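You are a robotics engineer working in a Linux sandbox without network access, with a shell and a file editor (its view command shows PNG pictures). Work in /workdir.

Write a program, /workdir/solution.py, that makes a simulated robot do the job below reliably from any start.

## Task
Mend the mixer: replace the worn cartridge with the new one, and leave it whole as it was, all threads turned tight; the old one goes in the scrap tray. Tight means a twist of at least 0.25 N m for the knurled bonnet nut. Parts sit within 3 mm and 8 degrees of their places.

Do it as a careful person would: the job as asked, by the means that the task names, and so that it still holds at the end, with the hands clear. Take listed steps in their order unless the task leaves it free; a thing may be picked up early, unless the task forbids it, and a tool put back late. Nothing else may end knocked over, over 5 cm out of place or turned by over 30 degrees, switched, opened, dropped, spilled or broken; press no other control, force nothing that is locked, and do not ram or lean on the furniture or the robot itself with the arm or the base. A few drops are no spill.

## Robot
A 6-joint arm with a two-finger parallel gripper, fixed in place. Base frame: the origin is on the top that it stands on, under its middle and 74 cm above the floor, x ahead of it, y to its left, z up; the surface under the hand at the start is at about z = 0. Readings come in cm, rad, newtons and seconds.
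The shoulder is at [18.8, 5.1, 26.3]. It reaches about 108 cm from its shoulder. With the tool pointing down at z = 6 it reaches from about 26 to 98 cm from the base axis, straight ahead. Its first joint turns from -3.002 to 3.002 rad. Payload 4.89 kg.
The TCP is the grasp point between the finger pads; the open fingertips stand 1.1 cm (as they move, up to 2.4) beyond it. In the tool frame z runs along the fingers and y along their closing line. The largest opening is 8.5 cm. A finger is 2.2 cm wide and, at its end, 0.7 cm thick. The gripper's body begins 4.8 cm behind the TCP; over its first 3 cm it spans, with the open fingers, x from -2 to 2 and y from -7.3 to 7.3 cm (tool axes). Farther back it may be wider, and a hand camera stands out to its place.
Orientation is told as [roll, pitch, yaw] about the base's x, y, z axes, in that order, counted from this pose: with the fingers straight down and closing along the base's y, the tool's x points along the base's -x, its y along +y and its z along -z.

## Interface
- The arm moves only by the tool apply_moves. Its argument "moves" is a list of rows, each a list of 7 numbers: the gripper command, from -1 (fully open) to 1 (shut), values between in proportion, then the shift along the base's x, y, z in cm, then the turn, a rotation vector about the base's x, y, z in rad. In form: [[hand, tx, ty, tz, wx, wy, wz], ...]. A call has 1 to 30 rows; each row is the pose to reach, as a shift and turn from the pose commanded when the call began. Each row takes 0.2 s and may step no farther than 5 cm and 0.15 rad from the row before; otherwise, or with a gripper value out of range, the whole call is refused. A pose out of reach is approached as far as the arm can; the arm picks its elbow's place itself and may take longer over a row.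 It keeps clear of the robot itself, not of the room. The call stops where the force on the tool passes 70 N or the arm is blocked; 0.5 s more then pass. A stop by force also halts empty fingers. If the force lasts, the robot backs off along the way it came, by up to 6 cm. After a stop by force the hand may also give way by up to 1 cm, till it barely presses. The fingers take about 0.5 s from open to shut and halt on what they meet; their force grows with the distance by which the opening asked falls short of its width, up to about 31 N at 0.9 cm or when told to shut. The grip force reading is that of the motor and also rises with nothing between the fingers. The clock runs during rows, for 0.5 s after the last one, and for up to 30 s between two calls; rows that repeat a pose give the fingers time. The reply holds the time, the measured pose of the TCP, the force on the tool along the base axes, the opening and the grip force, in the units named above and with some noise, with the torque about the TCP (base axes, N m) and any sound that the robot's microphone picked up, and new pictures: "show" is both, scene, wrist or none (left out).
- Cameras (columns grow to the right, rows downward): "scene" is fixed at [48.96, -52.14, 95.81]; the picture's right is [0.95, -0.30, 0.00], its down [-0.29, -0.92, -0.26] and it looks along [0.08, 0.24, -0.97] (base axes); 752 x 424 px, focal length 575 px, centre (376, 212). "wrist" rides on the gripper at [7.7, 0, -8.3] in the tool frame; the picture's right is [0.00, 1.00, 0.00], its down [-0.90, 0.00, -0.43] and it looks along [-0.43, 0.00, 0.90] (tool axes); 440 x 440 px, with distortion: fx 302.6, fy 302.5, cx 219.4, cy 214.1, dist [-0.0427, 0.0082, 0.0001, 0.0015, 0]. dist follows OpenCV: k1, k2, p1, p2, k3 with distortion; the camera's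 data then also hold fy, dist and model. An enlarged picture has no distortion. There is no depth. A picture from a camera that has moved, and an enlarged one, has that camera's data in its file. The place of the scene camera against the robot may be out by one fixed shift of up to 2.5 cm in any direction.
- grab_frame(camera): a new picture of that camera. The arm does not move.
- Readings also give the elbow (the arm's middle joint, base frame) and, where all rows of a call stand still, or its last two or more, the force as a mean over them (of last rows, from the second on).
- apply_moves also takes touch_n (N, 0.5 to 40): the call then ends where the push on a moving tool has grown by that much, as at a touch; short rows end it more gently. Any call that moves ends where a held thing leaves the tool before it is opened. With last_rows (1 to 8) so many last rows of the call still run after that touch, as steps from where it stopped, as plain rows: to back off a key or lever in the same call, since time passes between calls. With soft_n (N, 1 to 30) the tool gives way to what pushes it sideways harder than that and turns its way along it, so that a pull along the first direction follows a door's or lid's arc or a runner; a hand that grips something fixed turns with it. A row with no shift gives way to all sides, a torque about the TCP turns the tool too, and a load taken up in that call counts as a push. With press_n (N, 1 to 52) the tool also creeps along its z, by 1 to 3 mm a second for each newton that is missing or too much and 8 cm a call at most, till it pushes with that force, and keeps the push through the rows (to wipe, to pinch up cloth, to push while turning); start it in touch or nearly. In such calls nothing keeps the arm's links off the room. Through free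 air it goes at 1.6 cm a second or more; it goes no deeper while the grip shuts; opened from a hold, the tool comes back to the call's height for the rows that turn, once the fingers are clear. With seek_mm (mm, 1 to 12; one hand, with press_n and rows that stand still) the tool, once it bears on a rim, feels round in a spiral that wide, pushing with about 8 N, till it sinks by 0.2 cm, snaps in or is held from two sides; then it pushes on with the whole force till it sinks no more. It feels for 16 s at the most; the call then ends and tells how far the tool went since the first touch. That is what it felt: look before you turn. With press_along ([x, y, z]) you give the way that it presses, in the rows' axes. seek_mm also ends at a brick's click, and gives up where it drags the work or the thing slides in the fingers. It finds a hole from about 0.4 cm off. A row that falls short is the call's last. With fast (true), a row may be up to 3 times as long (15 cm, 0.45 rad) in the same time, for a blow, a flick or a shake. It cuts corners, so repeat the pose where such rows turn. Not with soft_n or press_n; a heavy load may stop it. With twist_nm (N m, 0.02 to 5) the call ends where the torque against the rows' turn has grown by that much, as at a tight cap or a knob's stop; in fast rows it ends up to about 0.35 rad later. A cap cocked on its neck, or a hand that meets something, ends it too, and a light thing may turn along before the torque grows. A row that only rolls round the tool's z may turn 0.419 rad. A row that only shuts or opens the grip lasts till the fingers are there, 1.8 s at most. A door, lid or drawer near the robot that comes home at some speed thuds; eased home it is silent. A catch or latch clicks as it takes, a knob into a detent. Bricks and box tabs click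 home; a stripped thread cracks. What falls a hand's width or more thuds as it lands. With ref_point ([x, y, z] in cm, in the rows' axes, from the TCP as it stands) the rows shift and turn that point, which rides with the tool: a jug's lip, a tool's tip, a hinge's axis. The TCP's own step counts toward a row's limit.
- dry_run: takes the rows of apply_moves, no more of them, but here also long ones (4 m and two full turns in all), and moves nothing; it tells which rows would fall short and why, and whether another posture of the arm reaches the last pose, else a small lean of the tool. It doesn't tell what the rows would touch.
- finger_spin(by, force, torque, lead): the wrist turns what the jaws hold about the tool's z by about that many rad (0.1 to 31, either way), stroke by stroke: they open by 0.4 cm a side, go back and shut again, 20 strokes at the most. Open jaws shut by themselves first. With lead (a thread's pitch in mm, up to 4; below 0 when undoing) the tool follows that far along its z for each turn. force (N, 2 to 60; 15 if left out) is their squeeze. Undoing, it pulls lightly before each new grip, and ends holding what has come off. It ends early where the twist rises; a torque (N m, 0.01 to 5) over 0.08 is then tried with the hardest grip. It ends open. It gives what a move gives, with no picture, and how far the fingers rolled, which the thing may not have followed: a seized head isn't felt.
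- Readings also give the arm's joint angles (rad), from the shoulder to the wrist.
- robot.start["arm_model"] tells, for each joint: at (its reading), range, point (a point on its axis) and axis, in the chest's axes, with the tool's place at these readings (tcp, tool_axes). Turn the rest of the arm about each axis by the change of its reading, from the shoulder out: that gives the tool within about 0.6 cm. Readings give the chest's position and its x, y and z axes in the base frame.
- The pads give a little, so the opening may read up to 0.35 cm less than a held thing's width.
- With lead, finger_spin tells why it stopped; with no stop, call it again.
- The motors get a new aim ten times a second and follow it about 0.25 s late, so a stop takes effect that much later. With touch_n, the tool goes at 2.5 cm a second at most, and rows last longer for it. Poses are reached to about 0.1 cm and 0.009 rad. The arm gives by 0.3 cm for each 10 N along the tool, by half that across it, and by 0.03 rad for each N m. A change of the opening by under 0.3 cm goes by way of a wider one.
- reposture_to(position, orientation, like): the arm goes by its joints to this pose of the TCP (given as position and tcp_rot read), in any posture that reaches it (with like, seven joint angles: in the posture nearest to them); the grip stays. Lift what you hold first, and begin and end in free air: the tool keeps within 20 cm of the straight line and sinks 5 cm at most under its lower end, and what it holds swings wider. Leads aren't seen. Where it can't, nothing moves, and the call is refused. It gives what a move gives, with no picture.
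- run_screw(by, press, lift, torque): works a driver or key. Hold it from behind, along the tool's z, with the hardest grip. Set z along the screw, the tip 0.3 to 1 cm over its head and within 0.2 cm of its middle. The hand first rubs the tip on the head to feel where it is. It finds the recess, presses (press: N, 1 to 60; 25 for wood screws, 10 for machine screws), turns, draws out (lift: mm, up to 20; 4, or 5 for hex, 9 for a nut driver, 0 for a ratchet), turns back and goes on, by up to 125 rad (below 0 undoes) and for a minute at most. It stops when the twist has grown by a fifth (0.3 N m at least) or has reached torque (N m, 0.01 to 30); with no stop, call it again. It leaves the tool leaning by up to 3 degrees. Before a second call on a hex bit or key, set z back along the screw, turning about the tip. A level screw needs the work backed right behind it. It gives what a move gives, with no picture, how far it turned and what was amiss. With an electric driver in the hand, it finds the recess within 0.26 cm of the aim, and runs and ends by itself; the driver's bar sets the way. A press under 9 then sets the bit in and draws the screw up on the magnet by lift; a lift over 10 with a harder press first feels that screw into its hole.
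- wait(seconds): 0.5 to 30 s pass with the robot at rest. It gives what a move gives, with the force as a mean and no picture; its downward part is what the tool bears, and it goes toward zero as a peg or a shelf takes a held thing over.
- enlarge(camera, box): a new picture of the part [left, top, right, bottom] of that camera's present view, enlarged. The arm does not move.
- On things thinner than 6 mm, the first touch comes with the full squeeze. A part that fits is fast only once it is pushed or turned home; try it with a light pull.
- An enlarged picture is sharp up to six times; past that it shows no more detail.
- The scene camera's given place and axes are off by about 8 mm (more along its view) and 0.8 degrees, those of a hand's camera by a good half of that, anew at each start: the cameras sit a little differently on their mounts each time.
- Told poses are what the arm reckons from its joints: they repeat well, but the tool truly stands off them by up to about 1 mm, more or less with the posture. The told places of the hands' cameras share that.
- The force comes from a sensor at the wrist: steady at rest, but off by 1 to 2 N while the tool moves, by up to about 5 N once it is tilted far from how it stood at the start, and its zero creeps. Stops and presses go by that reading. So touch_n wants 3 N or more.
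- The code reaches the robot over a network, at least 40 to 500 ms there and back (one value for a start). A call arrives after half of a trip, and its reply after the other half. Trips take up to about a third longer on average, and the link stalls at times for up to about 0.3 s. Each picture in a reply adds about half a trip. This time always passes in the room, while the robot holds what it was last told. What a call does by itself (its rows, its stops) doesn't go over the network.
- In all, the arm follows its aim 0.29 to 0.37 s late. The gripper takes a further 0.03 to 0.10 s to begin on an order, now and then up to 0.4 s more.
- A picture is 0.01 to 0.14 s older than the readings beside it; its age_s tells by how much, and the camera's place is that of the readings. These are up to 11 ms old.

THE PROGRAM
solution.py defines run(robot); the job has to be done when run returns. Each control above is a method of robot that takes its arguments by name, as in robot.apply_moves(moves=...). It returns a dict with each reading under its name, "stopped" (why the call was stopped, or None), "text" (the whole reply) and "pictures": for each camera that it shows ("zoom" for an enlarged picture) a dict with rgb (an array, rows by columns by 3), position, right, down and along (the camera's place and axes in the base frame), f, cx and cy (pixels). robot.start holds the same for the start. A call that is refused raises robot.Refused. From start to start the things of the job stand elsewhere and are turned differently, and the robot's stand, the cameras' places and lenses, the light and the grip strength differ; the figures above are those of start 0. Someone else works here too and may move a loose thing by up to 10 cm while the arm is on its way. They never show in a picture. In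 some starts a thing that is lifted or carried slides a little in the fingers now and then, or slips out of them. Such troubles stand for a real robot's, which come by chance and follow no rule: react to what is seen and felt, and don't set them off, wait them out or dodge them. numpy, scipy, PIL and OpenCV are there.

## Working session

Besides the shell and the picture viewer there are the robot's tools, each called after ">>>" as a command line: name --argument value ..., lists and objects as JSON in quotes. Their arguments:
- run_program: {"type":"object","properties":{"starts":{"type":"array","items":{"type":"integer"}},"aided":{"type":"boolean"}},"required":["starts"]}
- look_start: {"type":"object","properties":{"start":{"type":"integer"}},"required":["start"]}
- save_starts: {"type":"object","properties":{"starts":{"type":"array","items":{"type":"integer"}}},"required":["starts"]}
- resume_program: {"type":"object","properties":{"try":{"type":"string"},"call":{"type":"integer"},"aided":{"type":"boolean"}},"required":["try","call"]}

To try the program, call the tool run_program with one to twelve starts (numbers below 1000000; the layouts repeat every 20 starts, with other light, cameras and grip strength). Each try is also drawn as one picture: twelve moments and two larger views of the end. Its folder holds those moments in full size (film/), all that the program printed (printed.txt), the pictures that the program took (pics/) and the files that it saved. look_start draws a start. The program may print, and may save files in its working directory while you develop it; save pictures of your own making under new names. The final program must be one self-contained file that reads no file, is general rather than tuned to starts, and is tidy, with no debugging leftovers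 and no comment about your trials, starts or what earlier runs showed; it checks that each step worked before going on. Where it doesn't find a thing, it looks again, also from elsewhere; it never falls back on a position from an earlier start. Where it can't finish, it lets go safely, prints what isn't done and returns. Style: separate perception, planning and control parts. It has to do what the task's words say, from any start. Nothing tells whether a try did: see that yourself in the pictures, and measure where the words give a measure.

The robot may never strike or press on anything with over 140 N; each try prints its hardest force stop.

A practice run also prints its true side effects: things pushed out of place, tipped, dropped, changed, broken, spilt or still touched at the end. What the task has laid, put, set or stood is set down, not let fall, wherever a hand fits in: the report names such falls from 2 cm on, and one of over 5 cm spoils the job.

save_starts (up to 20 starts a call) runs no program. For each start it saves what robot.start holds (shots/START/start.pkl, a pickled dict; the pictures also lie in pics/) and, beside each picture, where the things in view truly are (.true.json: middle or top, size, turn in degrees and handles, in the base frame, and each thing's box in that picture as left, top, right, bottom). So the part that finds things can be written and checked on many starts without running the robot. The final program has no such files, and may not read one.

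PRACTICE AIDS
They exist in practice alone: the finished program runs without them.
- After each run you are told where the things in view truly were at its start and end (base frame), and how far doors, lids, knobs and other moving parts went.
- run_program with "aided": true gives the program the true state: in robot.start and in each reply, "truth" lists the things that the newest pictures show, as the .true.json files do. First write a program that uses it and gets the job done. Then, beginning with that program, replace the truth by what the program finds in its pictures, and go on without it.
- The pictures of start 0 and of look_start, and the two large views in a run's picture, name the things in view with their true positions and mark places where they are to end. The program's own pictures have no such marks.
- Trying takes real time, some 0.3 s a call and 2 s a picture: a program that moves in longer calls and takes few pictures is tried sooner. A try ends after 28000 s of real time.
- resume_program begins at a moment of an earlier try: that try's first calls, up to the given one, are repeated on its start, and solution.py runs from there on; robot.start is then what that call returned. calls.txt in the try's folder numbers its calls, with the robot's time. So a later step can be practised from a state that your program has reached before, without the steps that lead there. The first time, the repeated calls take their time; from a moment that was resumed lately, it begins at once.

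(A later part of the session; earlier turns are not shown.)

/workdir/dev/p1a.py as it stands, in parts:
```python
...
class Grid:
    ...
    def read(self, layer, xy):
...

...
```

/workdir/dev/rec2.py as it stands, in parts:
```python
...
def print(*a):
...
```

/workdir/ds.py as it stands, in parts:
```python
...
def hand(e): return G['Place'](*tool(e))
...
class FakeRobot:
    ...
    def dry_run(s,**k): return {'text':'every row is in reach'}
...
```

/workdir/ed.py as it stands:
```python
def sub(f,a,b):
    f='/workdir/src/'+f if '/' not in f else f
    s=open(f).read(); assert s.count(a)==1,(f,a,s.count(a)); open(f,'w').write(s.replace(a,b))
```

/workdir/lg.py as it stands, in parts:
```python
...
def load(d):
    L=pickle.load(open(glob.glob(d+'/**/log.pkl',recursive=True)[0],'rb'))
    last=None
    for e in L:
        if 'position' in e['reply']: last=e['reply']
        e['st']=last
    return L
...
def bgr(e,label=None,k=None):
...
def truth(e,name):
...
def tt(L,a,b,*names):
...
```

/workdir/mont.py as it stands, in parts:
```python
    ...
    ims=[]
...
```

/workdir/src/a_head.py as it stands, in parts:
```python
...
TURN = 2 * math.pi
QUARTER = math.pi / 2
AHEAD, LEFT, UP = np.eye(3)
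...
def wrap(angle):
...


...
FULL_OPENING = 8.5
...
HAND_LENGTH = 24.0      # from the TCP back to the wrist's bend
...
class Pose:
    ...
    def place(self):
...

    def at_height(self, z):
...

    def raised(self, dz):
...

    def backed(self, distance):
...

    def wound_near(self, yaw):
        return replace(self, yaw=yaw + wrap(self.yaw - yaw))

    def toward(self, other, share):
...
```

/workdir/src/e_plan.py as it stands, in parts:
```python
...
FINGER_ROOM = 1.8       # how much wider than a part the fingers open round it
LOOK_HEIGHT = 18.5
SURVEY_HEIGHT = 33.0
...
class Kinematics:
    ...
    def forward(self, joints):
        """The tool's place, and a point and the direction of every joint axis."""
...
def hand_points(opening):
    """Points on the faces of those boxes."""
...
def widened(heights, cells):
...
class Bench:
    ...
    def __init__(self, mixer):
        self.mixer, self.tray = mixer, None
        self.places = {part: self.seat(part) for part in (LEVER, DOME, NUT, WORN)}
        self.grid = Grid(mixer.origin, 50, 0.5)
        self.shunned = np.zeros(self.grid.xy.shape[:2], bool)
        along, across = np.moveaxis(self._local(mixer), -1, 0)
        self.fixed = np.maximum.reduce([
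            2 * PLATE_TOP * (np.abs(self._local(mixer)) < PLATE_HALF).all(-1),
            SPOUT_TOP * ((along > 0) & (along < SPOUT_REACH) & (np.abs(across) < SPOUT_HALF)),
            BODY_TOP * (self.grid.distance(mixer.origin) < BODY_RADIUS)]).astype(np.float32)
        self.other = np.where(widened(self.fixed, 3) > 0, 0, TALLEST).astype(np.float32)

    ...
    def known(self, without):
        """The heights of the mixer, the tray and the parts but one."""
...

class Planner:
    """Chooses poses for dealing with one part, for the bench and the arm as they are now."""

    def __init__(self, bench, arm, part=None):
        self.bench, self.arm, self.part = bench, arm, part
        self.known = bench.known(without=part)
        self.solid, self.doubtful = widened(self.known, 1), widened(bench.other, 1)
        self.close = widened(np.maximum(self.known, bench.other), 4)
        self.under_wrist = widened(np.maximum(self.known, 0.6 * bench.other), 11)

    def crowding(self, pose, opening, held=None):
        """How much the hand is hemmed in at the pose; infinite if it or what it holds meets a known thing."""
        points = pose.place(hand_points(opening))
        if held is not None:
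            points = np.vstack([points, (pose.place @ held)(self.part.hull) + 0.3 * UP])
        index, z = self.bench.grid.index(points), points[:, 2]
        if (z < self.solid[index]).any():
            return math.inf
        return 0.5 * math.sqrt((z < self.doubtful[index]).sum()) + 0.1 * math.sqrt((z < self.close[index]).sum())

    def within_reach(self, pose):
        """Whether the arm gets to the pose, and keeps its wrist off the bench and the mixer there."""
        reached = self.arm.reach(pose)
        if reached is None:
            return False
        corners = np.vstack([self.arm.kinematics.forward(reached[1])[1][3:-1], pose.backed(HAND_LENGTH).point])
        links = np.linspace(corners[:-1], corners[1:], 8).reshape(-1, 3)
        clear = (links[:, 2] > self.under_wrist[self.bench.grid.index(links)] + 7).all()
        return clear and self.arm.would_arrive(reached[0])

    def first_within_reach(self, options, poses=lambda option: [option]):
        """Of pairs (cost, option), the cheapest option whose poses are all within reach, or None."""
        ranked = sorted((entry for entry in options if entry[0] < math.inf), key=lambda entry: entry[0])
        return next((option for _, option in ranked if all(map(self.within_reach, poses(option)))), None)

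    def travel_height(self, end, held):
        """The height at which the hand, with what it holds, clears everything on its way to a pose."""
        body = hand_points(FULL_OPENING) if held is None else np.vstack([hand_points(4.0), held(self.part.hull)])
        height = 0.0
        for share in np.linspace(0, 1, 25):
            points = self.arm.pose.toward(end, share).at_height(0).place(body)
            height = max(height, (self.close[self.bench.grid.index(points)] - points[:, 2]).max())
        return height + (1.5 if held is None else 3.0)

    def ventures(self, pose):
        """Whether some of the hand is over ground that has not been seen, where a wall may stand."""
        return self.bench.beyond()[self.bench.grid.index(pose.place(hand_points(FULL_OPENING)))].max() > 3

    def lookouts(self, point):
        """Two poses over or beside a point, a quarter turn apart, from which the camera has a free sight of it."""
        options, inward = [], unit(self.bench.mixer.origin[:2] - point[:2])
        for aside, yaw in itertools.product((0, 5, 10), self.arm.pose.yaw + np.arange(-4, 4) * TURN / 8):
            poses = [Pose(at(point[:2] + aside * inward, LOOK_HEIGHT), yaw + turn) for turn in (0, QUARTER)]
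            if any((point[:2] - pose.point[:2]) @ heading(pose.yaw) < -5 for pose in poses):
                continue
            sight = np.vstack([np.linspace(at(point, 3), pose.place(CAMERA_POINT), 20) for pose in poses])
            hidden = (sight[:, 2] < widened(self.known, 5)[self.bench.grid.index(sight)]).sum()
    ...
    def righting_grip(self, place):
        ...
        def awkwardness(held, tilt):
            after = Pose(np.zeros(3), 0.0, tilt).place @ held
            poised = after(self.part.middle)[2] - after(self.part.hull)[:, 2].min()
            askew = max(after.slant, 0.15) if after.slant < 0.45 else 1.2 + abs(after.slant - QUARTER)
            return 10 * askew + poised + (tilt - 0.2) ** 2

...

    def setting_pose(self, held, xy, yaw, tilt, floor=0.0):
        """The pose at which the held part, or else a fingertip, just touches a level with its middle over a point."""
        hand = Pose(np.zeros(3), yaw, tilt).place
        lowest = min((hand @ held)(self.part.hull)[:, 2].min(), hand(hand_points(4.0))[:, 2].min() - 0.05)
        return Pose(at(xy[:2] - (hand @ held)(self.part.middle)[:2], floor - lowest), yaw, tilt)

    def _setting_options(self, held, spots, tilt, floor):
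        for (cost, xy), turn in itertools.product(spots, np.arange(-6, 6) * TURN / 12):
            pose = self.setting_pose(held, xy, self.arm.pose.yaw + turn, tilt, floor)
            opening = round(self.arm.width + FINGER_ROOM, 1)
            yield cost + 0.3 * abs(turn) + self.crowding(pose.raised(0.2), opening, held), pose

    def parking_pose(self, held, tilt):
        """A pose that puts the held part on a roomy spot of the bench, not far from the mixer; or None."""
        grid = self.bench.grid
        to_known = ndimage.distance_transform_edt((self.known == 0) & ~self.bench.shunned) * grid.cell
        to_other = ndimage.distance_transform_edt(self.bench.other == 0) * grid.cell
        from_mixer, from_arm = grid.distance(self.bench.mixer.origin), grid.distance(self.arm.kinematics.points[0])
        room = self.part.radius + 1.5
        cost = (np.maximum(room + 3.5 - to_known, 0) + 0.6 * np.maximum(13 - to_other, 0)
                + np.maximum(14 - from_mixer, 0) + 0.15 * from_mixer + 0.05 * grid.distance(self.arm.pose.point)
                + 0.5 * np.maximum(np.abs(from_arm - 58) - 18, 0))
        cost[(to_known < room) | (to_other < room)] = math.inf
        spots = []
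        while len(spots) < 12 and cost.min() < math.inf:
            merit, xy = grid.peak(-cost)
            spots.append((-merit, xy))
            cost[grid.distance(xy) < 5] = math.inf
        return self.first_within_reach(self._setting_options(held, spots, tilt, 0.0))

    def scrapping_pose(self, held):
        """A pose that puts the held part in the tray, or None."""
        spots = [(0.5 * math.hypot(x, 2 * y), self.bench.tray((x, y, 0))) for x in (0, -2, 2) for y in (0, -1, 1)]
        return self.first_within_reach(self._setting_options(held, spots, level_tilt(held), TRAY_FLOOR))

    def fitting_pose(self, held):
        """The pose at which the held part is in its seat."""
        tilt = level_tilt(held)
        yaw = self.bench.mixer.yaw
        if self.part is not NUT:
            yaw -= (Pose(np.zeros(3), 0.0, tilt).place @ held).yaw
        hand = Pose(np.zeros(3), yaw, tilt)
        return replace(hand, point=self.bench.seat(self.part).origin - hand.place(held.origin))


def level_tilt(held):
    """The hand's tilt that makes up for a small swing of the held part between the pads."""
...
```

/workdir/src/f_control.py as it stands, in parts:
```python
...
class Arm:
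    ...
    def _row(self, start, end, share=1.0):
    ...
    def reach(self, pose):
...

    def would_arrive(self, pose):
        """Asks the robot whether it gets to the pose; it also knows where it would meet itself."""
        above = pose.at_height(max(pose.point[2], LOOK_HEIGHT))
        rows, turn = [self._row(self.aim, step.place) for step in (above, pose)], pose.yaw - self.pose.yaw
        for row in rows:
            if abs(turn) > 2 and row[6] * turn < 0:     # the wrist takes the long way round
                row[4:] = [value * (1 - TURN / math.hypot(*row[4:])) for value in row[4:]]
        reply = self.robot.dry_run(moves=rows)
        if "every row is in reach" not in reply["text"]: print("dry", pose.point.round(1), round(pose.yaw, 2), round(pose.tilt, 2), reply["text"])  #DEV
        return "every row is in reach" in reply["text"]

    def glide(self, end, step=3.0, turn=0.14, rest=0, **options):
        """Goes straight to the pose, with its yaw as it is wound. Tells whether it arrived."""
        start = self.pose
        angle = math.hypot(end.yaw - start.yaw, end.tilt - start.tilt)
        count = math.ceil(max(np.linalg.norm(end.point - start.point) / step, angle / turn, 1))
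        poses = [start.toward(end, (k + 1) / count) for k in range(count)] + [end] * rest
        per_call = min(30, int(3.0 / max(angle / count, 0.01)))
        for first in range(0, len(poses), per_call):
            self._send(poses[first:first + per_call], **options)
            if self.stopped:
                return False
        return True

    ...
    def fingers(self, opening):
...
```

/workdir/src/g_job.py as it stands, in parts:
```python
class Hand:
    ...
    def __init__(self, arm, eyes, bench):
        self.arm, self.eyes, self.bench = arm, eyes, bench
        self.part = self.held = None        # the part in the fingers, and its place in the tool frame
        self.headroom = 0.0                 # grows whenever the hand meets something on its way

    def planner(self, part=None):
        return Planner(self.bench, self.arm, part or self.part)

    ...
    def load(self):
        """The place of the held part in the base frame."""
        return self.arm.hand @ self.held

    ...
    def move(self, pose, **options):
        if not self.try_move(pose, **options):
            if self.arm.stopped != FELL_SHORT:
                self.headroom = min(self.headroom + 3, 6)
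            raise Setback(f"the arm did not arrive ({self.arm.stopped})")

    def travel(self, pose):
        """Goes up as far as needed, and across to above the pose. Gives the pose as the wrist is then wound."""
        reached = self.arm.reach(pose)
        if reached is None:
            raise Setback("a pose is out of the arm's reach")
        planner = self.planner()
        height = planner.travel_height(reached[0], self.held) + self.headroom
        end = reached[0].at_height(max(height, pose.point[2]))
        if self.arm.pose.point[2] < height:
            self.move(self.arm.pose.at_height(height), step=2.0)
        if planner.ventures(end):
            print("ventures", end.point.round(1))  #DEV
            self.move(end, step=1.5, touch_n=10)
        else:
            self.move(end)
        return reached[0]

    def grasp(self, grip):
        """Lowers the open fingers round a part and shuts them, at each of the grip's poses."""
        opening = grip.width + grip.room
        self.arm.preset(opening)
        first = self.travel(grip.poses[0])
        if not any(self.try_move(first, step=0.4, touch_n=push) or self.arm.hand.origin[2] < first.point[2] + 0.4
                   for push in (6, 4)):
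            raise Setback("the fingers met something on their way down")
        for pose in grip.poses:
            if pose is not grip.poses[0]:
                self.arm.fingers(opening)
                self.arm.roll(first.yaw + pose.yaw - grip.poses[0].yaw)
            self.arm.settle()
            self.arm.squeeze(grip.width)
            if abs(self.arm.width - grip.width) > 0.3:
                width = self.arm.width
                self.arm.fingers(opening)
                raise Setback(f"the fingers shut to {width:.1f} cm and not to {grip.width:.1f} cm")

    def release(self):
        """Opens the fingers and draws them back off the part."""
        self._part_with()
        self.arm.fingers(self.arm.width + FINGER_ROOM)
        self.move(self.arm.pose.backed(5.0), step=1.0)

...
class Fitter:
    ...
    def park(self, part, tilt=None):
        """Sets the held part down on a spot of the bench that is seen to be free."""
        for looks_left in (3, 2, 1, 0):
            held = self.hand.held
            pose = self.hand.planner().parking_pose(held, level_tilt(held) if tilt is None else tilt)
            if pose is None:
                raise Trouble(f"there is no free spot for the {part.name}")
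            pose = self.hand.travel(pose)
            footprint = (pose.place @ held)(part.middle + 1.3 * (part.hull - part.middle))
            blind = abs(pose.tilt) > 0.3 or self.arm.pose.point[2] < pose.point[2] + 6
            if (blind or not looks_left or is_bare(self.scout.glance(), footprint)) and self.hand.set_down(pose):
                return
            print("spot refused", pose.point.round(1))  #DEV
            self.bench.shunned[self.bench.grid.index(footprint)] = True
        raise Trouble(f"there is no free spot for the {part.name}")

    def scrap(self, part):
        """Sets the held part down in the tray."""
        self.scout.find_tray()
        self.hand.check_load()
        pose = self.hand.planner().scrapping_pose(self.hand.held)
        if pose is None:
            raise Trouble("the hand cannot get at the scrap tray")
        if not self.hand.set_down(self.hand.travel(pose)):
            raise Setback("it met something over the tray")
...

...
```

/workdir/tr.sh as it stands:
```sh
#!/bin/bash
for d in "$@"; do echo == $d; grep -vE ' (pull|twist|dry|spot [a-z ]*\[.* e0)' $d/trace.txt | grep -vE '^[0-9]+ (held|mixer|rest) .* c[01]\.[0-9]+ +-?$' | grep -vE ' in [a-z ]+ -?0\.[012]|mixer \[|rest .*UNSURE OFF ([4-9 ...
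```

```bash
cd /workdir && python - <<'E'
from ed import sub
def block(f,a,b,new):
    f='src/'+f; s=open(f).read(); i=s.index(a); j=s.index(b,i); open(f,'w').write(s[:i]+new+s[j:])
block('e_plan.py','class Planner:','    def first_within_reach','''class Planner:
    """Chooses poses for dealing with one part, for the bench and the arm as they are now.

    `held` is the part's place in the tool frame while it is in the fingers.
    """

    def __init__(self, bench, arm, part, held):
        self.bench, self.arm, self.part, self.held = bench, arm, part, held
        self.known = bench.known(without=part)
        self.solid, self.doubtful = widened(self.known, 1), widened(bench.other, 1)
        self.close = widened(np.maximum(self.known, bench.other), 4)
        self.under_wrist = widened(np.maximum(self.known, 0.6 * bench.other), 11)

    def crowding(self, pose, opening, held=None):
        """How much the hand is hemmed in at the pose; infinite if it or what it holds meets a known thing."""
        points = pose.place(hand_points(opening))
        if held is not None:
            points = np.vstack([points, (pose.place @ held)(self.part.hull) + 0.3 * UP])
        index, z = self.bench.grid.index(points), points[:, 2]
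        if (z < self.solid[index]).any():
            return math.inf
        return (1.5 * math.sqrt((z < self.doubtful[index]).sum()) + 0.2 * math.sqrt((z < self.close[index]).sum())
                + 8 * sum(pose.resembles(other) for other in self.bench.missed))

    def route(self, end):
        """Two poses on the way to above a pose: as far up as the hand and its load need, and then across."""
        start, height = self.arm.pose, 0.0
        body = (hand_points(FULL_OPENING) if self.held is None
                else np.vstack([hand_points(4.0), self.held(self.part.hull)]))
        for share in np.linspace(0, 1, 25):
            points = start.toward(end, share).at_height(0).place(body)
            height = max(height, (self.close[self.bench.grid.index(points)] - points[:, 2]).max())
        height += self.bench.headroom + (1.5 if self.held is None else 3.0)
        return start.at_height(max(height, start.point[2])), end.at_height(max(height, end.point[2]))

    def within_reach(self, pose):
        """Whether the arm gets to the pose, and keeps its wrist off the bench and the mixer there."""
        reached = self.arm.reach(pose)
        if reached is None:
            return False
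        end, joints = reached
        corners = np.vstack([self.arm.kinematics.forward(joints)[1][3:-1], pose.backed(HAND_LENGTH).point])
        links = np.linspace(corners[:-1], corners[1:], 8).reshape(-1, 3)
        if (links[:, 2] < self.under_wrist[self.bench.grid.index(links)] + 7).any():
            return False
        lifted, across = self.route(end)
        return self.arm.would_pass([lifted.toward(across, share) for share in np.linspace(0, 1, 7)] + [end])

''')
block('e_plan.py','    def travel_height','    def ventures','')
sub('e_plan.py','''        self.shunned = np.zeros(self.grid.xy.shape[:2], bool)
''','''        self.shunned = np.zeros(self.grid.xy.shape[:2], bool)       # spots that turned out not to be free
        self.missed = []                                            # poses that the hand did not get to
        self.headroom = 0.0                                         # grows whenever the hand meets something
''')
sub('a_head.py','''    def wound_near(self, yaw):''','''    def resembles(self, other):
        turn = math.hypot(wrap(self.yaw - other.yaw), self.tilt - other.tilt)
        return np.linalg.norm(self.point - other.point) < 1.5 and turn < 0.25

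    def wound_near(self, yaw):''')
block('f_control.py','    def would_arrive','    def glide','''    def would_pass(self, poses):
        """Asks the robot whether it gets through the poses; it also knows where it would meet itself."""
        rows = [self._row(self.aim, pose.place) for pose in poses]
        for row, pose in zip(rows, poses):
            turn = pose.yaw - self.pose.yaw
            if abs(turn) > 2 and row[6] * turn < 0:     # the wrist takes the long way round
                row[4:] = [value * (1 - TURN / math.hypot(*row[4:])) for value in row[4:]]
        reply = self.robot.dry_run(moves=rows)
        if "every row is in reach" not in reply["text"]: print("dry", pose.point.round(1), round(pose.yaw - self.pose.yaw, 2), round(pose.tilt, 2), reply["text"])  #DEV
        return "every row is in reach" in reply["text"]

''')
sub('g_job.py','''        self.headroom = 0.0                 # grows whenever the hand meets something on its way
''','')
sub('g_job.py','Planner(self.bench, self.arm, part or self.part)','Planner(self.bench, self.arm, part or self.part, self.held)')
sub('g_job.py','self.headroom = min(self.headroom + 3, 6)','self.bench.headroom = min(self.bench.headroom + 3, 6)')
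block('g_job.py','        planner = self.planner()\n        height','    def grasp','''        planner = self.planner()
        lifted, across = planner.route(reached[0])
        if lifted.point[2] > self.arm.pose.point[2]:
            self.move(lifted, step=2.0)
        if planner.ventures(across):
            print("ventures", across.point.round(1))  #DEV
            self.move(across, step=1.5, touch_n=10)
        else:
            self.move(across)
        return reached[0]

''')
sub('g_job.py','''        first = self.travel(grip.poses[0])
''','''        self.bench.missed.append(grip.poses[0])
        first = self.travel(grip.poses[0])
''')
sub('g_job.py','''on their way down")
''','''on their way down")
        self.bench.missed.pop()
''')
sub('g_job.py','backed(5.0)','backed(RETREAT)')
sub('e_plan.py','LOOK_HEIGHT = 18.5','RETREAT = 5.0           # how far the hand draws back from a part that it has let go\nLOOK_HEIGHT = 18.5')
sub('e_plan.py','''            yield cost + 0.3 * abs(turn) + self.crowding(pose.raised(0.2), opening, held), pose
''','''            crowded = self.crowding(pose.raised(0.2), opening, held) + self.crowding(pose.backed(RETREAT), FULL_OPENING)
            yield cost + 0.3 * abs(turn) + crowded, pose
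''')
sub('e_plan.py','else 1.2 + abs(after.slant - QUARTER)','else 1.2 + 3 * min(abs(after.slant - QUARTER), 0.25)')
# the held place now lives in the planner
s=open('src/e_plan.py').read()
i=s.index('    def setting_pose'); j=s.index('    def fitting_pose'); t=s[i:j]
for a,b in (('setting_pose(self, held, xy, yaw, tilt, floor=0.0)','_setting_pose(self, xy, yaw, tilt, floor)'),('self.setting_pose(held, ','self._setting_pose('),('_setting_options(self, held, ','_setting_options(self, '),('_setting_options(held, ','_setting_options('),('parking_pose(self, held, ','parking_pose(self, '),('scrapping_pose(self, held)','scrapping_pose(self)'),('@ held','@ self.held'),('opening, held)','opening, self.held)'),('level_tilt(held)','level_tilt(self.held)')):
    assert a in t,a; t=t.replace(a,b)
open('src/e_plan.py','w').write(s[:i]+t+s[j:])
sub('g_job.py','parking_pose(held, ','parking_pose(')
sub('g_job.py','scrapping_pose(self.hand.held)','scrapping_pose()')
E
cat >> ed.py <<'E'
def block(f,a,b,new):
    f='/workdir/src/'+f; s=open(f).read(); i=s.index(a); j=s.index(b,i); open(f,'w').write(s[:i]+new+s[j:])
E
./build.sh dev dev/inj.py; awk 'length>120 && !/#DEV/ {print FILENAME": "FNR}' src/*.py
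```

```text
1945 solution.py
src/b_parts.py: 77
src/e_plan.py: 319
src/g_job.py: 447
```

>>> run_program --starts '[122,123,124,131,132,133,135,136,137,138,139,143]' --aided true

```text
start 122: the program ran to its end; ended at 1185 s after 634 calls; force stops 0; side effects: none; picture: runs/025_start122/film.png
truly, at the start (base frame, cm): new cartridge middle [53.2, -23.6, 3.3], turned -84.0 degrees; chrome dome middle [44.4, -13.6, 10.0], turned 10.0 degrees; mixer lever middle [45.0, -16.8, 12.8], turned 10.0 degrees; scrap tray top [67.8, -23.3, 0.4], turned 139.0 degrees; fill valve leaflet middle [33.7, 36.5, 13.3], turned -45.0 degrees; mixer leaflet middle [66.0, 4.9, 13.3], turned -39.0 degrees
truly, at the end (base frame, cm): chrome dome middle [44.4, -13.6, 10.0], turned -56.0 degrees; mixer lever middle [44.9, -16.8, 12.8], turned 9.0 degrees; worn cartridge middle [67.9, -23.3, 3.7], turned 10.0 degrees; scrap tray top [67.8, -23.3, 0.4], turned 139.0 degrees; mixer leaflet middle [66.0, 4.9, 13.3], turned -39.0 degrees; scrap tray middle [67.8, -23.3, 1.3], turned 139.0 degrees
The mixer is mended. cpu 134

start 123: the program ran to its end; ended at 1061 s after 525 calls; force stops 0; side effects: none; picture: runs/025_start123/film.png
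truly, at the start (base frame, cm): new cartridge middle [10.0, -31.3, 3.3], turned -26.0 degrees; chrome dome middle [26.8, -36.0, 10.0], turned -35.0 degrees; mixer lever middle [24.9, -38.7, 12.8], turned -35.0 degrees; scrap tray top [38.4, -39.4, 0.4], turned 81.0 degrees; scrap tray middle [38.4, -39.4, 1.3], turned 81.0 degrees
truly, at the end (base frame, cm): chrome dome middle [26.8, -36.0, 10.0], turned -35.0 degrees; mixer lever middle [25.0, -38.7, 12.8], turned -34.0 degrees; worn cartridge middle [38.3, -39.5, 3.7], turned -24.0 degrees; scrap tray top [38.4, -39.4, 0.4], turned 81.0 degrees; scrap tray middle [38.4, -39.4, 1.3], turned 81.0 degrees; mixer leaflet middle [57.0, -50.6, 13.3], turned -89.0 degrees
The mixer is mended. cpu 382

start 124: the program ran to its end; ended at 438 s after 224 calls; force stops 0; side effects: mx worn was dropped, not set down; picture: runs/025_start124/film.png
truly, at the start (base frame, cm): new cartridge middle [54.8, -22.8, 3.3], turned -162.0 degrees; chrome dome middle [44.4, -27.7, 10.0], turned 10.0 degrees; mixer lever middle [45.0, -30.9, 12.8], turned 10.0 degrees; scrap tray top [59.8, -36.9, 0.4], turned 153.0 degrees; mixer leaflet middle [67.6, -9.6, 13.3], turned -49.0 degrees; fill valve leaflet middle [33.7, 22.4, 13.3], turned -45.0 degrees
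truly, at the end (base frame, cm): new cartridge middle [54.8, -22.8, 3.3], turned -162.0 degrees; chrome dome middle [30.4, -30.2, 1.2], turned 10.0 degrees; mixer lever middle [35.4, -42.2, 1.3], turned 10.0 degrees; worn cartridge middle [50.3, -37.1, 1.7], turned -42.0 degrees; scrap tray top [59.9, -37.0, 0.4], turned 153.0 degrees; scrap tray middle [59.9, -37.0, 1.3], turned 153.0 degrees; mixer leaflet middle [67.6, -9.6, 13.3], turned -49.0 degrees
Stopped, since the worn cartridge lies where the hand cannot get at it. Not done: put the  cpu 63

start 131: the program ran to its end; ended at 489 s after 238 calls; force stops 0; side effects: mx worn was dropped, not set down; picture: runs/025_start131/film.png
truly, at the start (base frame, cm): new cartridge middle [62.4, -36.1, 3.3], turned -23.0 degrees; chrome dome middle [51.5, -27.7, 10.0], turned 10.0 degrees; mixer lever middle [52.0, -30.9, 12.8], turned 10.0 degrees; scrap tray top [73.0, -42.2, 0.4], turned -45.0 degrees; mixer leaflet middle [72.3, -17.9, 13.3], turned -45.0 degrees; yellow lock ring middle [24.6, 4.1, 0.7], turned -45.0 degrees; black float middle [29.6, 10.5, 2.2], turned -45.0 degrees
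truly, at the end (base frame, cm): new cartridge middle [62.3, -36.1, 3.3], turned -23.0 degrees; knurled bonnet nut middle [48.0, -58.2, 0.8], turned 79.0 degrees; chrome dome middle [44.5, -40.2, 1.2], turned 73.0 degrees; mixer lever middle [35.5, -31.7, 1.3], turned 10.0 degrees; worn cartridge middle [74.9, -45.0, 2.2], turned 133.0 degrees; scrap tray top [73.2, -42.1, 0.4], turned -47.0 degrees; mixer leaflet middle [72.3, -17.9, 13.3], turned -45.0 degrees; scrap tray middle [73.2, -42.1, 1.3], turned -47.0 degrees
Stopped, since the worn cartridge is nowhere to be seen. Not done: put the worn cartridge  cpu 152

start 132: the program ran to its end; ended at 886 s after 368 calls; force stops 0; side effects: none; picture: runs/025_start132/film.png
truly, at the start (base frame, cm): new cartridge middle [59.5, -32.3, 3.3], turned -131.0 degrees; chrome dome middle [47.9, -24.2, 10.0], turned 10.0 degrees; mixer lever middle [48.5, -27.4, 12.8], turned 10.0 degrees; scrap tray top [69.5, -38.7, 0.4], turned -45.0 degrees; mixer leaflet middle [77.4, -16.5, 13.3], turned -45.0 degrees
truly, at the end (base frame, cm): new cartridge middle [52.7, -28.9, 3.6], turned 86.0 degrees; knurled bonnet nut middle [45.4, -10.2, 0.8], turned 108.0 degrees; chrome dome middle [40.5, -36.7, 1.2], turned 70.0 degrees; mixer lever middle [31.9, -30.7, 1.3], turned -26.0 degrees; worn cartridge middle [69.5, -38.7, 3.7], turned 10.0 degrees; scrap tray top [69.5, -38.7, 0.4], turned -45.0 degrees; mixer leaflet middle [77.4, -16.5, 13.3], turned -45.0 degrees; scrap tray middle [69.5, -38.7, 1.3], turned -45.0 degrees
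Stopped, since the new cartridge is nowhere to be seen. Not done: fit the new cartridge; t cpu 295

start 133: the program ran to its end; ended at 1308 s after 662 calls; force stops 0; side effects: none; picture: runs/025_start133/film.png
truly, at the start (base frame, cm): new cartridge middle [55.7, -8.9, 3.3], turned -35.0 degrees; chrome dome middle [40.9, -10.0, 10.0], turned 10.0 degrees; mixer lever middle [41.4, -13.2, 12.8], turned 10.0 degrees; scrap tray top [62.4, -24.5, 0.4], turned -45.0 degrees; mixer leaflet middle [65.7, 5.9, 13.3], turned -45.0 degrees; fill valve leaflet middle [30.2, 40.1, 13.3], turned -45.0 degrees
truly, at the end (base frame, cm): chrome dome middle [40.9, -10.0, 10.0], turned 10.0 degrees; mixer lever middle [41.4, -13.2, 12.8], turned 10.0 degrees; worn cartridge middle [64.0, -26.2, 2.5], turned 42.0 degrees; scrap tray top [62.4, -24.5, 0.4], turned -45.0 degrees; mixer leaflet middle [65.7, 5.9, 13.3], turned -45.0 degrees; scrap tray middle [62.4, -24.5, 1.3], turned -45.0 degrees
The mixer is mended. cpu 291

start 135: the program ran to its end; ended at 399 s after 221 calls; force stops 0; side effects: mx nut on the floor; picture: runs/025_start135/film.png
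truly, at the start (base frame, cm): new cartridge middle [51.4, -30.2, 3.3], turned -30.0 degrees; chrome dome middle [40.9, -24.2, 10.0], turned 10.0 degrees; mixer lever middle [41.4, -27.4, 12.8], turned 10.0 degrees; scrap tray top [62.4, -38.7, 0.4], turned -45.0 degrees; mixer leaflet middle [68.2, -17.7, 13.3], turned -51.0 degrees
truly, at the end (base frame, cm): new cartridge middle [51.4, -30.2, 3.3], turned -30.0 degrees; chrome dome middle [41.8, -45.2, 1.2], turned 10.0 degrees; mixer lever middle [32.4, -39.7, 1.3], turned 8.0 degrees; worn cartridge middle [40.9, -24.3, 10.1], turned 10.0 degrees; scrap tray top [62.4, -38.7, 0.4], turned -45.0 degrees; mixer leaflet middle [68.2, -17.7, 13.3], turned -51.0 degrees; scrap tray middle [62.4, -38.7, 1.3], turned -45.0 degrees
Stopped, since the nut is nowhere to be seen. Not done: undo the bonnet nut; put the worn  cpu 64

start 136: the program ran to its end; ended at 640 s after 257 calls; force stops 0; side effects: mx lever on the floor; picture: runs/025_start136/film.png
truly, at the start (base frame, cm): new cartridge middle [61.8, -30.0, 3.3], turned -61.0 degrees; chrome dome middle [51.5, -20.6, 10.0], turned 10.0 degrees; mixer lever middle [52.0, -23.8, 12.8], turned 10.0 degrees; scrap tray top [73.0, -35.1, 0.4], turned -45.0 degrees
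truly, at the end (base frame, cm): new cartridge middle [61.8, -30.0, 3.3], turned -61.0 degrees; knurled bonnet nut middle [51.5, -20.6, 9.6], turned 10.0 degrees; chrome dome middle [51.5, -20.6, 10.0], turned 10.0 degrees; worn cartridge middle [51.5, -20.8, 10.1], turned 10.0 degrees; scrap tray top [73.0, -35.1, 0.4], turned -45.0 degrees; mixer leaflet middle [73.6, -4.9, 13.3], turned -57.0 degrees; scrap tray middle [73.0, -35.1, 1.3], turned -45.0 degrees
Stopped, since the lever is nowhere to be seen. Not done: take off the lever; take off the cpu 303

start 137: the program ran to its end; ended at 1038 s after 522 calls; force stops 0; side effects: none; picture: runs/025_start137/film.png
truly, at the start (base frame, cm): new cartridge middle [51.6, -17.0, 3.3], turned -147.0 degrees; chrome dome middle [40.9, -24.2, 10.0], turned 10.0 degrees; mixer lever middle [41.4, -27.4, 12.8], turned 10.0 degrees; scrap tray top [59.9, -31.9, 0.4], turned 90.0 degrees
truly, at the end (base frame, cm): chrome dome middle [40.9, -24.2, 10.0], turned 32.0 degrees; mixer lever middle [41.4, -27.4, 12.8], turned 10.0 degrees; worn cartridge middle [60.0, -31.7, 3.7], turned 12.0 degrees; scrap tray top [59.9, -31.9, 0.4], turned 90.0 degrees; scrap tray middle [59.9, -31.9, 1.3], turned 90.0 degrees; mixer leaflet middle [65.9, -6.1, 13.3], turned -42.0 degrees
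The mixer is mended. cpu 128

start 138: the program ran to its end; ended at 932 s after 507 calls; force stops 0; side effects: none; picture: runs/025_start138/film.png
truly, at the start (base frame, cm): new cartridge middle [69.4, -14.5, 3.3], turned -162.0 degrees; chrome dome middle [55.0, -17.1, 10.0], turned 10.0 degrees; mixer lever middle [55.6, -20.3, 12.8], turned 10.0 degrees; scrap tray top [76.6, -31.6, 0.4], turned -45.0 degrees
truly, at the end (base frame, cm): chrome dome middle [55.0, -17.1, 10.0], turned 10.0 degrees; mixer lever middle [55.7, -20.3, 12.8], turned 12.0 degrees; worn cartridge middle [76.5, -31.7, 3.7], turned 10.0 degrees; scrap tray top [76.6, -31.6, 0.4], turned -45.0 degrees; mixer leaflet middle [86.3, -6.5, 13.3], turned -43.0 degrees; scrap tray middle [76.6, -31.6, 1.3], turned -45.0 degrees
The mixer is mended. cpu 164

start 139: the program ran to its end; ended at 1377 s after 724 calls; force stops 0; side effects: mx worn was dropped, not set down; mx nut was dropped, not set down; mx lever was dropped, not set down; picture: runs/025_start139/film.png
truly, at the start (base frame, cm): new cartridge middle [55.5, -38.7, 3.3], turned -4.0 degrees; chrome dome middle [40.9, -24.2, 10.0], turned 10.0 degrees; mixer lever middle [41.4, -27.4, 12.8], turned 10.0 degrees; scrap tray top [63.9, -32.5, 0.4], turned -59.0 degrees; mixer leaflet middle [72.7, -15.5, 13.3], turned -41.0 degrees
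truly, at the end (base frame, cm): chrome dome middle [40.9, -24.2, 10.0], turned 10.0 degrees; mixer lever middle [41.4, -27.4, 12.8], turned 10.0 degrees; worn cartridge middle [63.8, -32.5, 3.7], turned 170.0 degrees; scrap tray top [63.9, -32.5, 0.4], turned -59.0 degrees; scrap tray middle [63.9, -32.5, 1.3], turned -59.0 degrees; mixer leaflet middle [72.7, -15.5, 13.3], turned -41.0 degrees
The mixer is mended. cpu 311

start 143: the program ran to its end; ended at 957 s after 530 calls; force stops 0; side effects: mx worn was dropped, not set down; picture: runs/025_start143/film.png
truly, at the start (base frame, cm): new cartridge middle [10.0, -31.3, 3.3], turned -26.0 degrees; chrome dome middle [26.8, -36.0, 10.0], turned -35.0 degrees; mixer lever middle [24.9, -38.7, 12.8], turned -35.0 degrees; scrap tray top [38.4, -39.4, 0.4], turned 81.0 degrees
truly, at the end (base frame, cm): chrome dome middle [26.8, -36.0, 10.0], turned -32.0 degrees; mixer lever middle [25.1, -38.7, 12.8], turned -33.0 degrees; worn cartridge middle [38.3, -39.3, 3.7], turned 79.0 degrees; scrap tray top [38.4, -39.4, 0.4], turned 81.0 degrees; scrap tray middle [38.4, -39.4, 1.3], turned 81.0 degrees; mixer leaflet middle [57.0, -50.6, 13.3], turned -89.0 degrees
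The mixer is mended. cpu 82
```

```bash
cd /workdir; for s in 124 131 132 135 136; do ./tr.sh runs/025_start$s | grep -v 'slipped \.' | cut -c1-125 | (read h; echo $h; tail -7); done; grep -c dry runs/025*/trace.txt | cut -d: -f2 | xargs; python - <<'E'
from lg import *
ims=[]
for s,nm in ((124,'worn'),(131,'worn'),(132,'new')):
    L=load('runs/025_start%d'%s)
    c=[e for e in L if e['name']=='enlarge' and 'near' in e['stack'] and truth(e,nm) and np.hypot(*np.subtract(truth(e,nm)['centre'],e['st']['position'])[:2])<6]
    ims.append(cv2.resize(bgr(c[-1],str(s)),(400,400)))
cv2.imwrite('v/a.png',np.hstack(ims))
E
```

```text
== runs/025_start124
59 inj dome [ 44.5 -27.6 18.6] 0.1
132 inj nut [ 44. -22.1 18.7] 5.6
141 righting 21 [ 44.3 -27.1 12. ] [99. 20. 0.]
202 inj worn cartridge [ 59.9 -36.6 18.8] 17.9
223 Stopped, since the worn cartridge lies where the hand cannot get at it. Not done: put the worn cartridge in the scrap tra
== runs/025_start131
175 rest worn [ 62.29 -35.96 -0.1 ] yaw -22.9 sl 0.0 e0.83 c0.12 UNSURE -
185 ventures [ 76.4 -41.7 27.6]
189 rest worn [ 77.35 -43.06 1.75] yaw -53.2 sl 90.1 e0.28 c0.98 UNSURE OFF 0.6 true [74.9, -45.0, 2.2] tilt 90
220 ventures [34.9 -8.7 18.5]
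227 ventures [29.9 -4.2 18.5]
237 mixer worn [ 51.43 -27.69 6.52] yaw -80.5 sl 0.4 e0.39 c0.75 UNSURE OFF 30.0 true [74.9, -45.0, 2.2] tilt 90
237 Stopped, since the worn cartridge is nowhere to be seen. Not done: put the worn cartridge in the scrap tray; fit the new 
== runs/025_start132
267 mixer new c [ 47.89 -24.22 6.79] yaw -79.6 sl 0.5 e0.43 c0.51 UNSURE OFF 9.2 true [52.7, -28.9, 3.6] tilt 25
274 rest new c [ 52.51 -29.24 0.08] yaw 11.1 sl 0.8 e0.28 c0.83 UNSURE OFF 0.4 true [52.7, -28.9, 3.6] tilt 25
291 rest new c [ 52.32 -29.01 0.15] yaw 5.7 sl 3.2 e0.25 c0.84 UNSURE OFF 0.2 true [52.7, -28.9, 3.6] tilt 25
342 ventures [28. -3.8 18.5]
348 ventures [33. -6.7 18.5]
367 mixer new c [ 47.95 -24.19 6.62] yaw -80.3 sl 0.4 e0.41 c0.46 UNSURE OFF 9.1 true [52.7, -28.9, 3.6] tilt 25
367 Stopped, since the new cartridge is nowhere to be seen. Not done: fit the new cartridge; tighten the bonnet nut; fit the 
== runs/025_start135
166 rest nut [ 35.88 -23.62 2.36] yaw -79.9 sl 93.4 e0.56 c0.02 UNSURE -
196 rest nut [ 54.5 -29.61 2.32] yaw -2.8 sl 90.6 e0.23 c0.03 UNSURE -
203 rest nut [39.54 8.07 2.27] yaw 61.5 sl 90.6 e0.26 c0.02 UNSURE -
210 ventures [26.6 -6. 19.1]
215 rest nut [21.87 1.27 2.31] yaw -74.7 sl 90.1 e0.40 c0.02 UNSURE -
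220 mixer nut [ 40.7 -24.47 9.03] yaw -80.0 sl 11.8 e0.44 c0.42 UNSURE -
220 Stopped, since the nut is nowhere to be seen. Not done: undo the bonnet nut; put the worn cartridge in the scrap tray; fi
== runs/025_start136
131 righting 179 [ 60.9 -44.4 3.6] [101. -20. 70.]
157 righting 91 [ 50. -48.8 3.4] [ 33. -10. 70.]
230 ventures [32.4 0.3 18.5]
236 ventures [29.4 3.8 18.5]
249 rest lever [43.93 16.22 1.99] yaw -42.1 sl 90.5 e0.26 c0.95 UNSURE OFF 102.6 true [13.7, -50.2, -72.7] tilt 0
256 mixer lever [ 50.56 -20.62 11.22] yaw -23.2 sl 44.0 e0.31 c0.97 UNSURE OFF 96.0 true [13.7, -50.2, -72.7] tilt 0
256 Stopped, since the lever is nowhere to be seen. Not done: take off the lever; take off the dome; undo the bonnet nut; put
1 0 0 0 7 0 7 0 0 0 7 0
```

View /workdir/v/a.png

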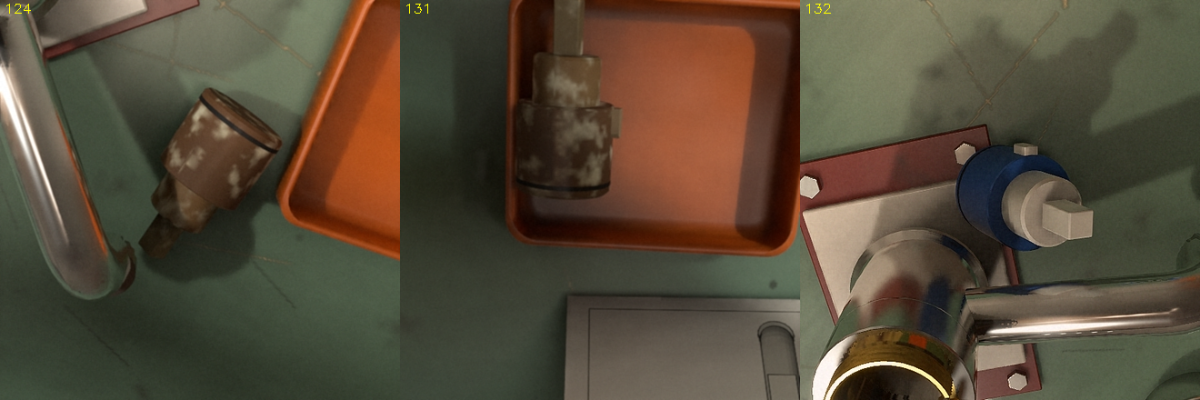

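```bash
cd /workdir && grep -h 'inj\|Setback\|righting' runs/025_start13[56]/trace.txt | cut -c1-80; python - <<'E'
from lg import *
L=load('runs/025_start136'); tt(L,159,172,'lever')
# natural slips: where and when
import re
for d in sorted(glob.glob('runs/01[2-9]*')+glob.glob('runs/02[45]*')):
    try: T=open(d+'/trace.txt').read().split('\n')
    except: continue
    S=[(int(l.split()[0]),l.split()[4].strip(':')) for k,l in enumerate(T) if 'slipped' in l and ' inj ' not in T[k-1]]
    if not S: continue
    L=load(d); o=[]
    for i,n in S:
        j=max(k for k in range(i) if 'squeeze' in L[k]['stack'] or 'fingers' in L[k]['stack']); e=L[i-2]['st']
        t=truth(L[i-1],'bonnet' if n=='nut' else n) or {}
        o.append('%s dz%.0f dxy%.0f>%s'%(n,e['position'][2]-L[j]['st']['position'][2],np.hypot(*np.subtract(e['position'],L[j]['st']['position'])[:2]),t.get('tilt')))
    print(d[5:8],d[14:],*o,sep='; ',end=' | ')
E
```

```text
109 inj nut [ 37.2 -28.   18.8] 5.3
110 Setback with the nut: it slipped out of the fingers.
134 Setback with the nut: it slipped out of the fingers.
39 inj lever [ 51.4 -20.7  18.9] 0.1
40 Setback with the lever: it slipped out of the fingers.
70 righting 179 [ 60.4 -17.8   3.5] [131. -30.  60.]
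97 righting 179 [ 34.8 -24.7   3.6] [272. -20.  70.]
109 Setback with the lever: it slipped out of the fingers.
131 righting 179 [ 60.9 -44.4   3.6] [101. -20.  70.]
157 righting 91 [ 50.  -48.8   3.4] [ 33. -10.  70.]
169 Setback with the lever: it slipped out of the fingers.
159 grasp/settle 50.02 -48.87 3.33 r 0.3 -10.3 33.0 F 1.1 -1.1 -0.4 w 5.6   (51.2, -51.9, 1.5, -58.0, 90)
160 grasp/settle 50.05 -48.76 3.43 r 0.0 -9.6 33.1 F 0.2 -1.0 -0.3 w 5.6   (51.2, -51.9, 1.5, -57.0, 90)
161 grasp/settle 50.01 -48.79 3.31 r -0.1 -10.0 32.7 F 0.1 -1.5 -0.4 w 5.6   (51.2, -51.9, 1.5, -57.0, 90)
162 squeeze/fingers 50.02 -48.79 3.33 r -0.1 -9.9 32.7 F 0.4 -0.9 -0.1 w 3.79   (51.2, -51.9, 1.5, -57.0, 90)
163 squeeze/fingers 50.02 -48.79 3.35 r -0.1 -9.9 32.7 F 0.5 -1.3 0.5 w 3.77   (51.2, -51.9, 1.5, -57.0, 90)
164 pick_up/move 49.99 -48.86 4.86 r -0.1 -9.9 32.7 F 0.1 -1.4 -1.9 w 3.77   (51.1, -52.0, 3.0, -57.0, 90)
166 travel/move 49.99 -48.83 6.28 r 0.0 -9.9 32.7 F 0.5 -1.2 -1.8 w 3.77   (51.1, -51.9, 4.4, -57.0, 90)
167 travel/move 49.82 -48.84 6.39 r -0.6 70.0 32.4 F -2.2 0.8 -0.6 w 2.39   (42.7, -59.3, 1.9, 75.0, 78)
168 move/pause 49.81 -48.83 6.38 r -0.6 70.0 32.4 F -2.2 0.6 -0.3 w 2.39  thud, thud, thud (13.7, -50.2, -72.7, 44.0, 0)
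013; 48; nut dz-1 dxy20>0 | 014; 51; lever dz3 dxy0>75 | 014; 52; lever dz8 dxy14>0; nut dz3 dxy0>None | 014; 53; nut dz7 dxy0>0 | 014; 55; dome dz11 dxy0>180; dome dz20 dxy2>90; lever dz16 dxy0>0 | 015; 50; worn dz9 dxy20>0 | 015; 63; new dz13 dxy0>82 | 015; 67; dome dz3 dxy0>0 | 018; 63; nut dz0 dxy19>0; lever dz11 dxy0>0 | 018; 72; lever dz12 dxy0>0 | 018; 74; new dz13 dxy0>0 | 019; 80; nut dz2 dxy0>0 | 019; 99; dome dz3 dxy0>0 | 024; 122; dome dz7 dxy0>17; nut dz7 dxy15>180 | 024; 125; dome dz3 dxy0>0; dome dz4 dxy5>0 | 024; 127; lever dz16 dxy0>180; lever dz9 dxy0>180; dome dz7 dxy0>16; lever dz20 dxy0>180 | 024; 128; dome dz2 dxy0>0 | 024; 130; lever dz3 dxy4>0; new dz12 dxy0>0 | 025; 122; nut dz7 dxy14>0 | 025; 133; lever dz5 dxy17>0 | 025; 135; nut dz7 dxy15>107 | 025; 136; lever dz24 dxy12>180; lever dz3 dxy0>0 | 025; 143; nut dz16 dxy0>180 | 
```

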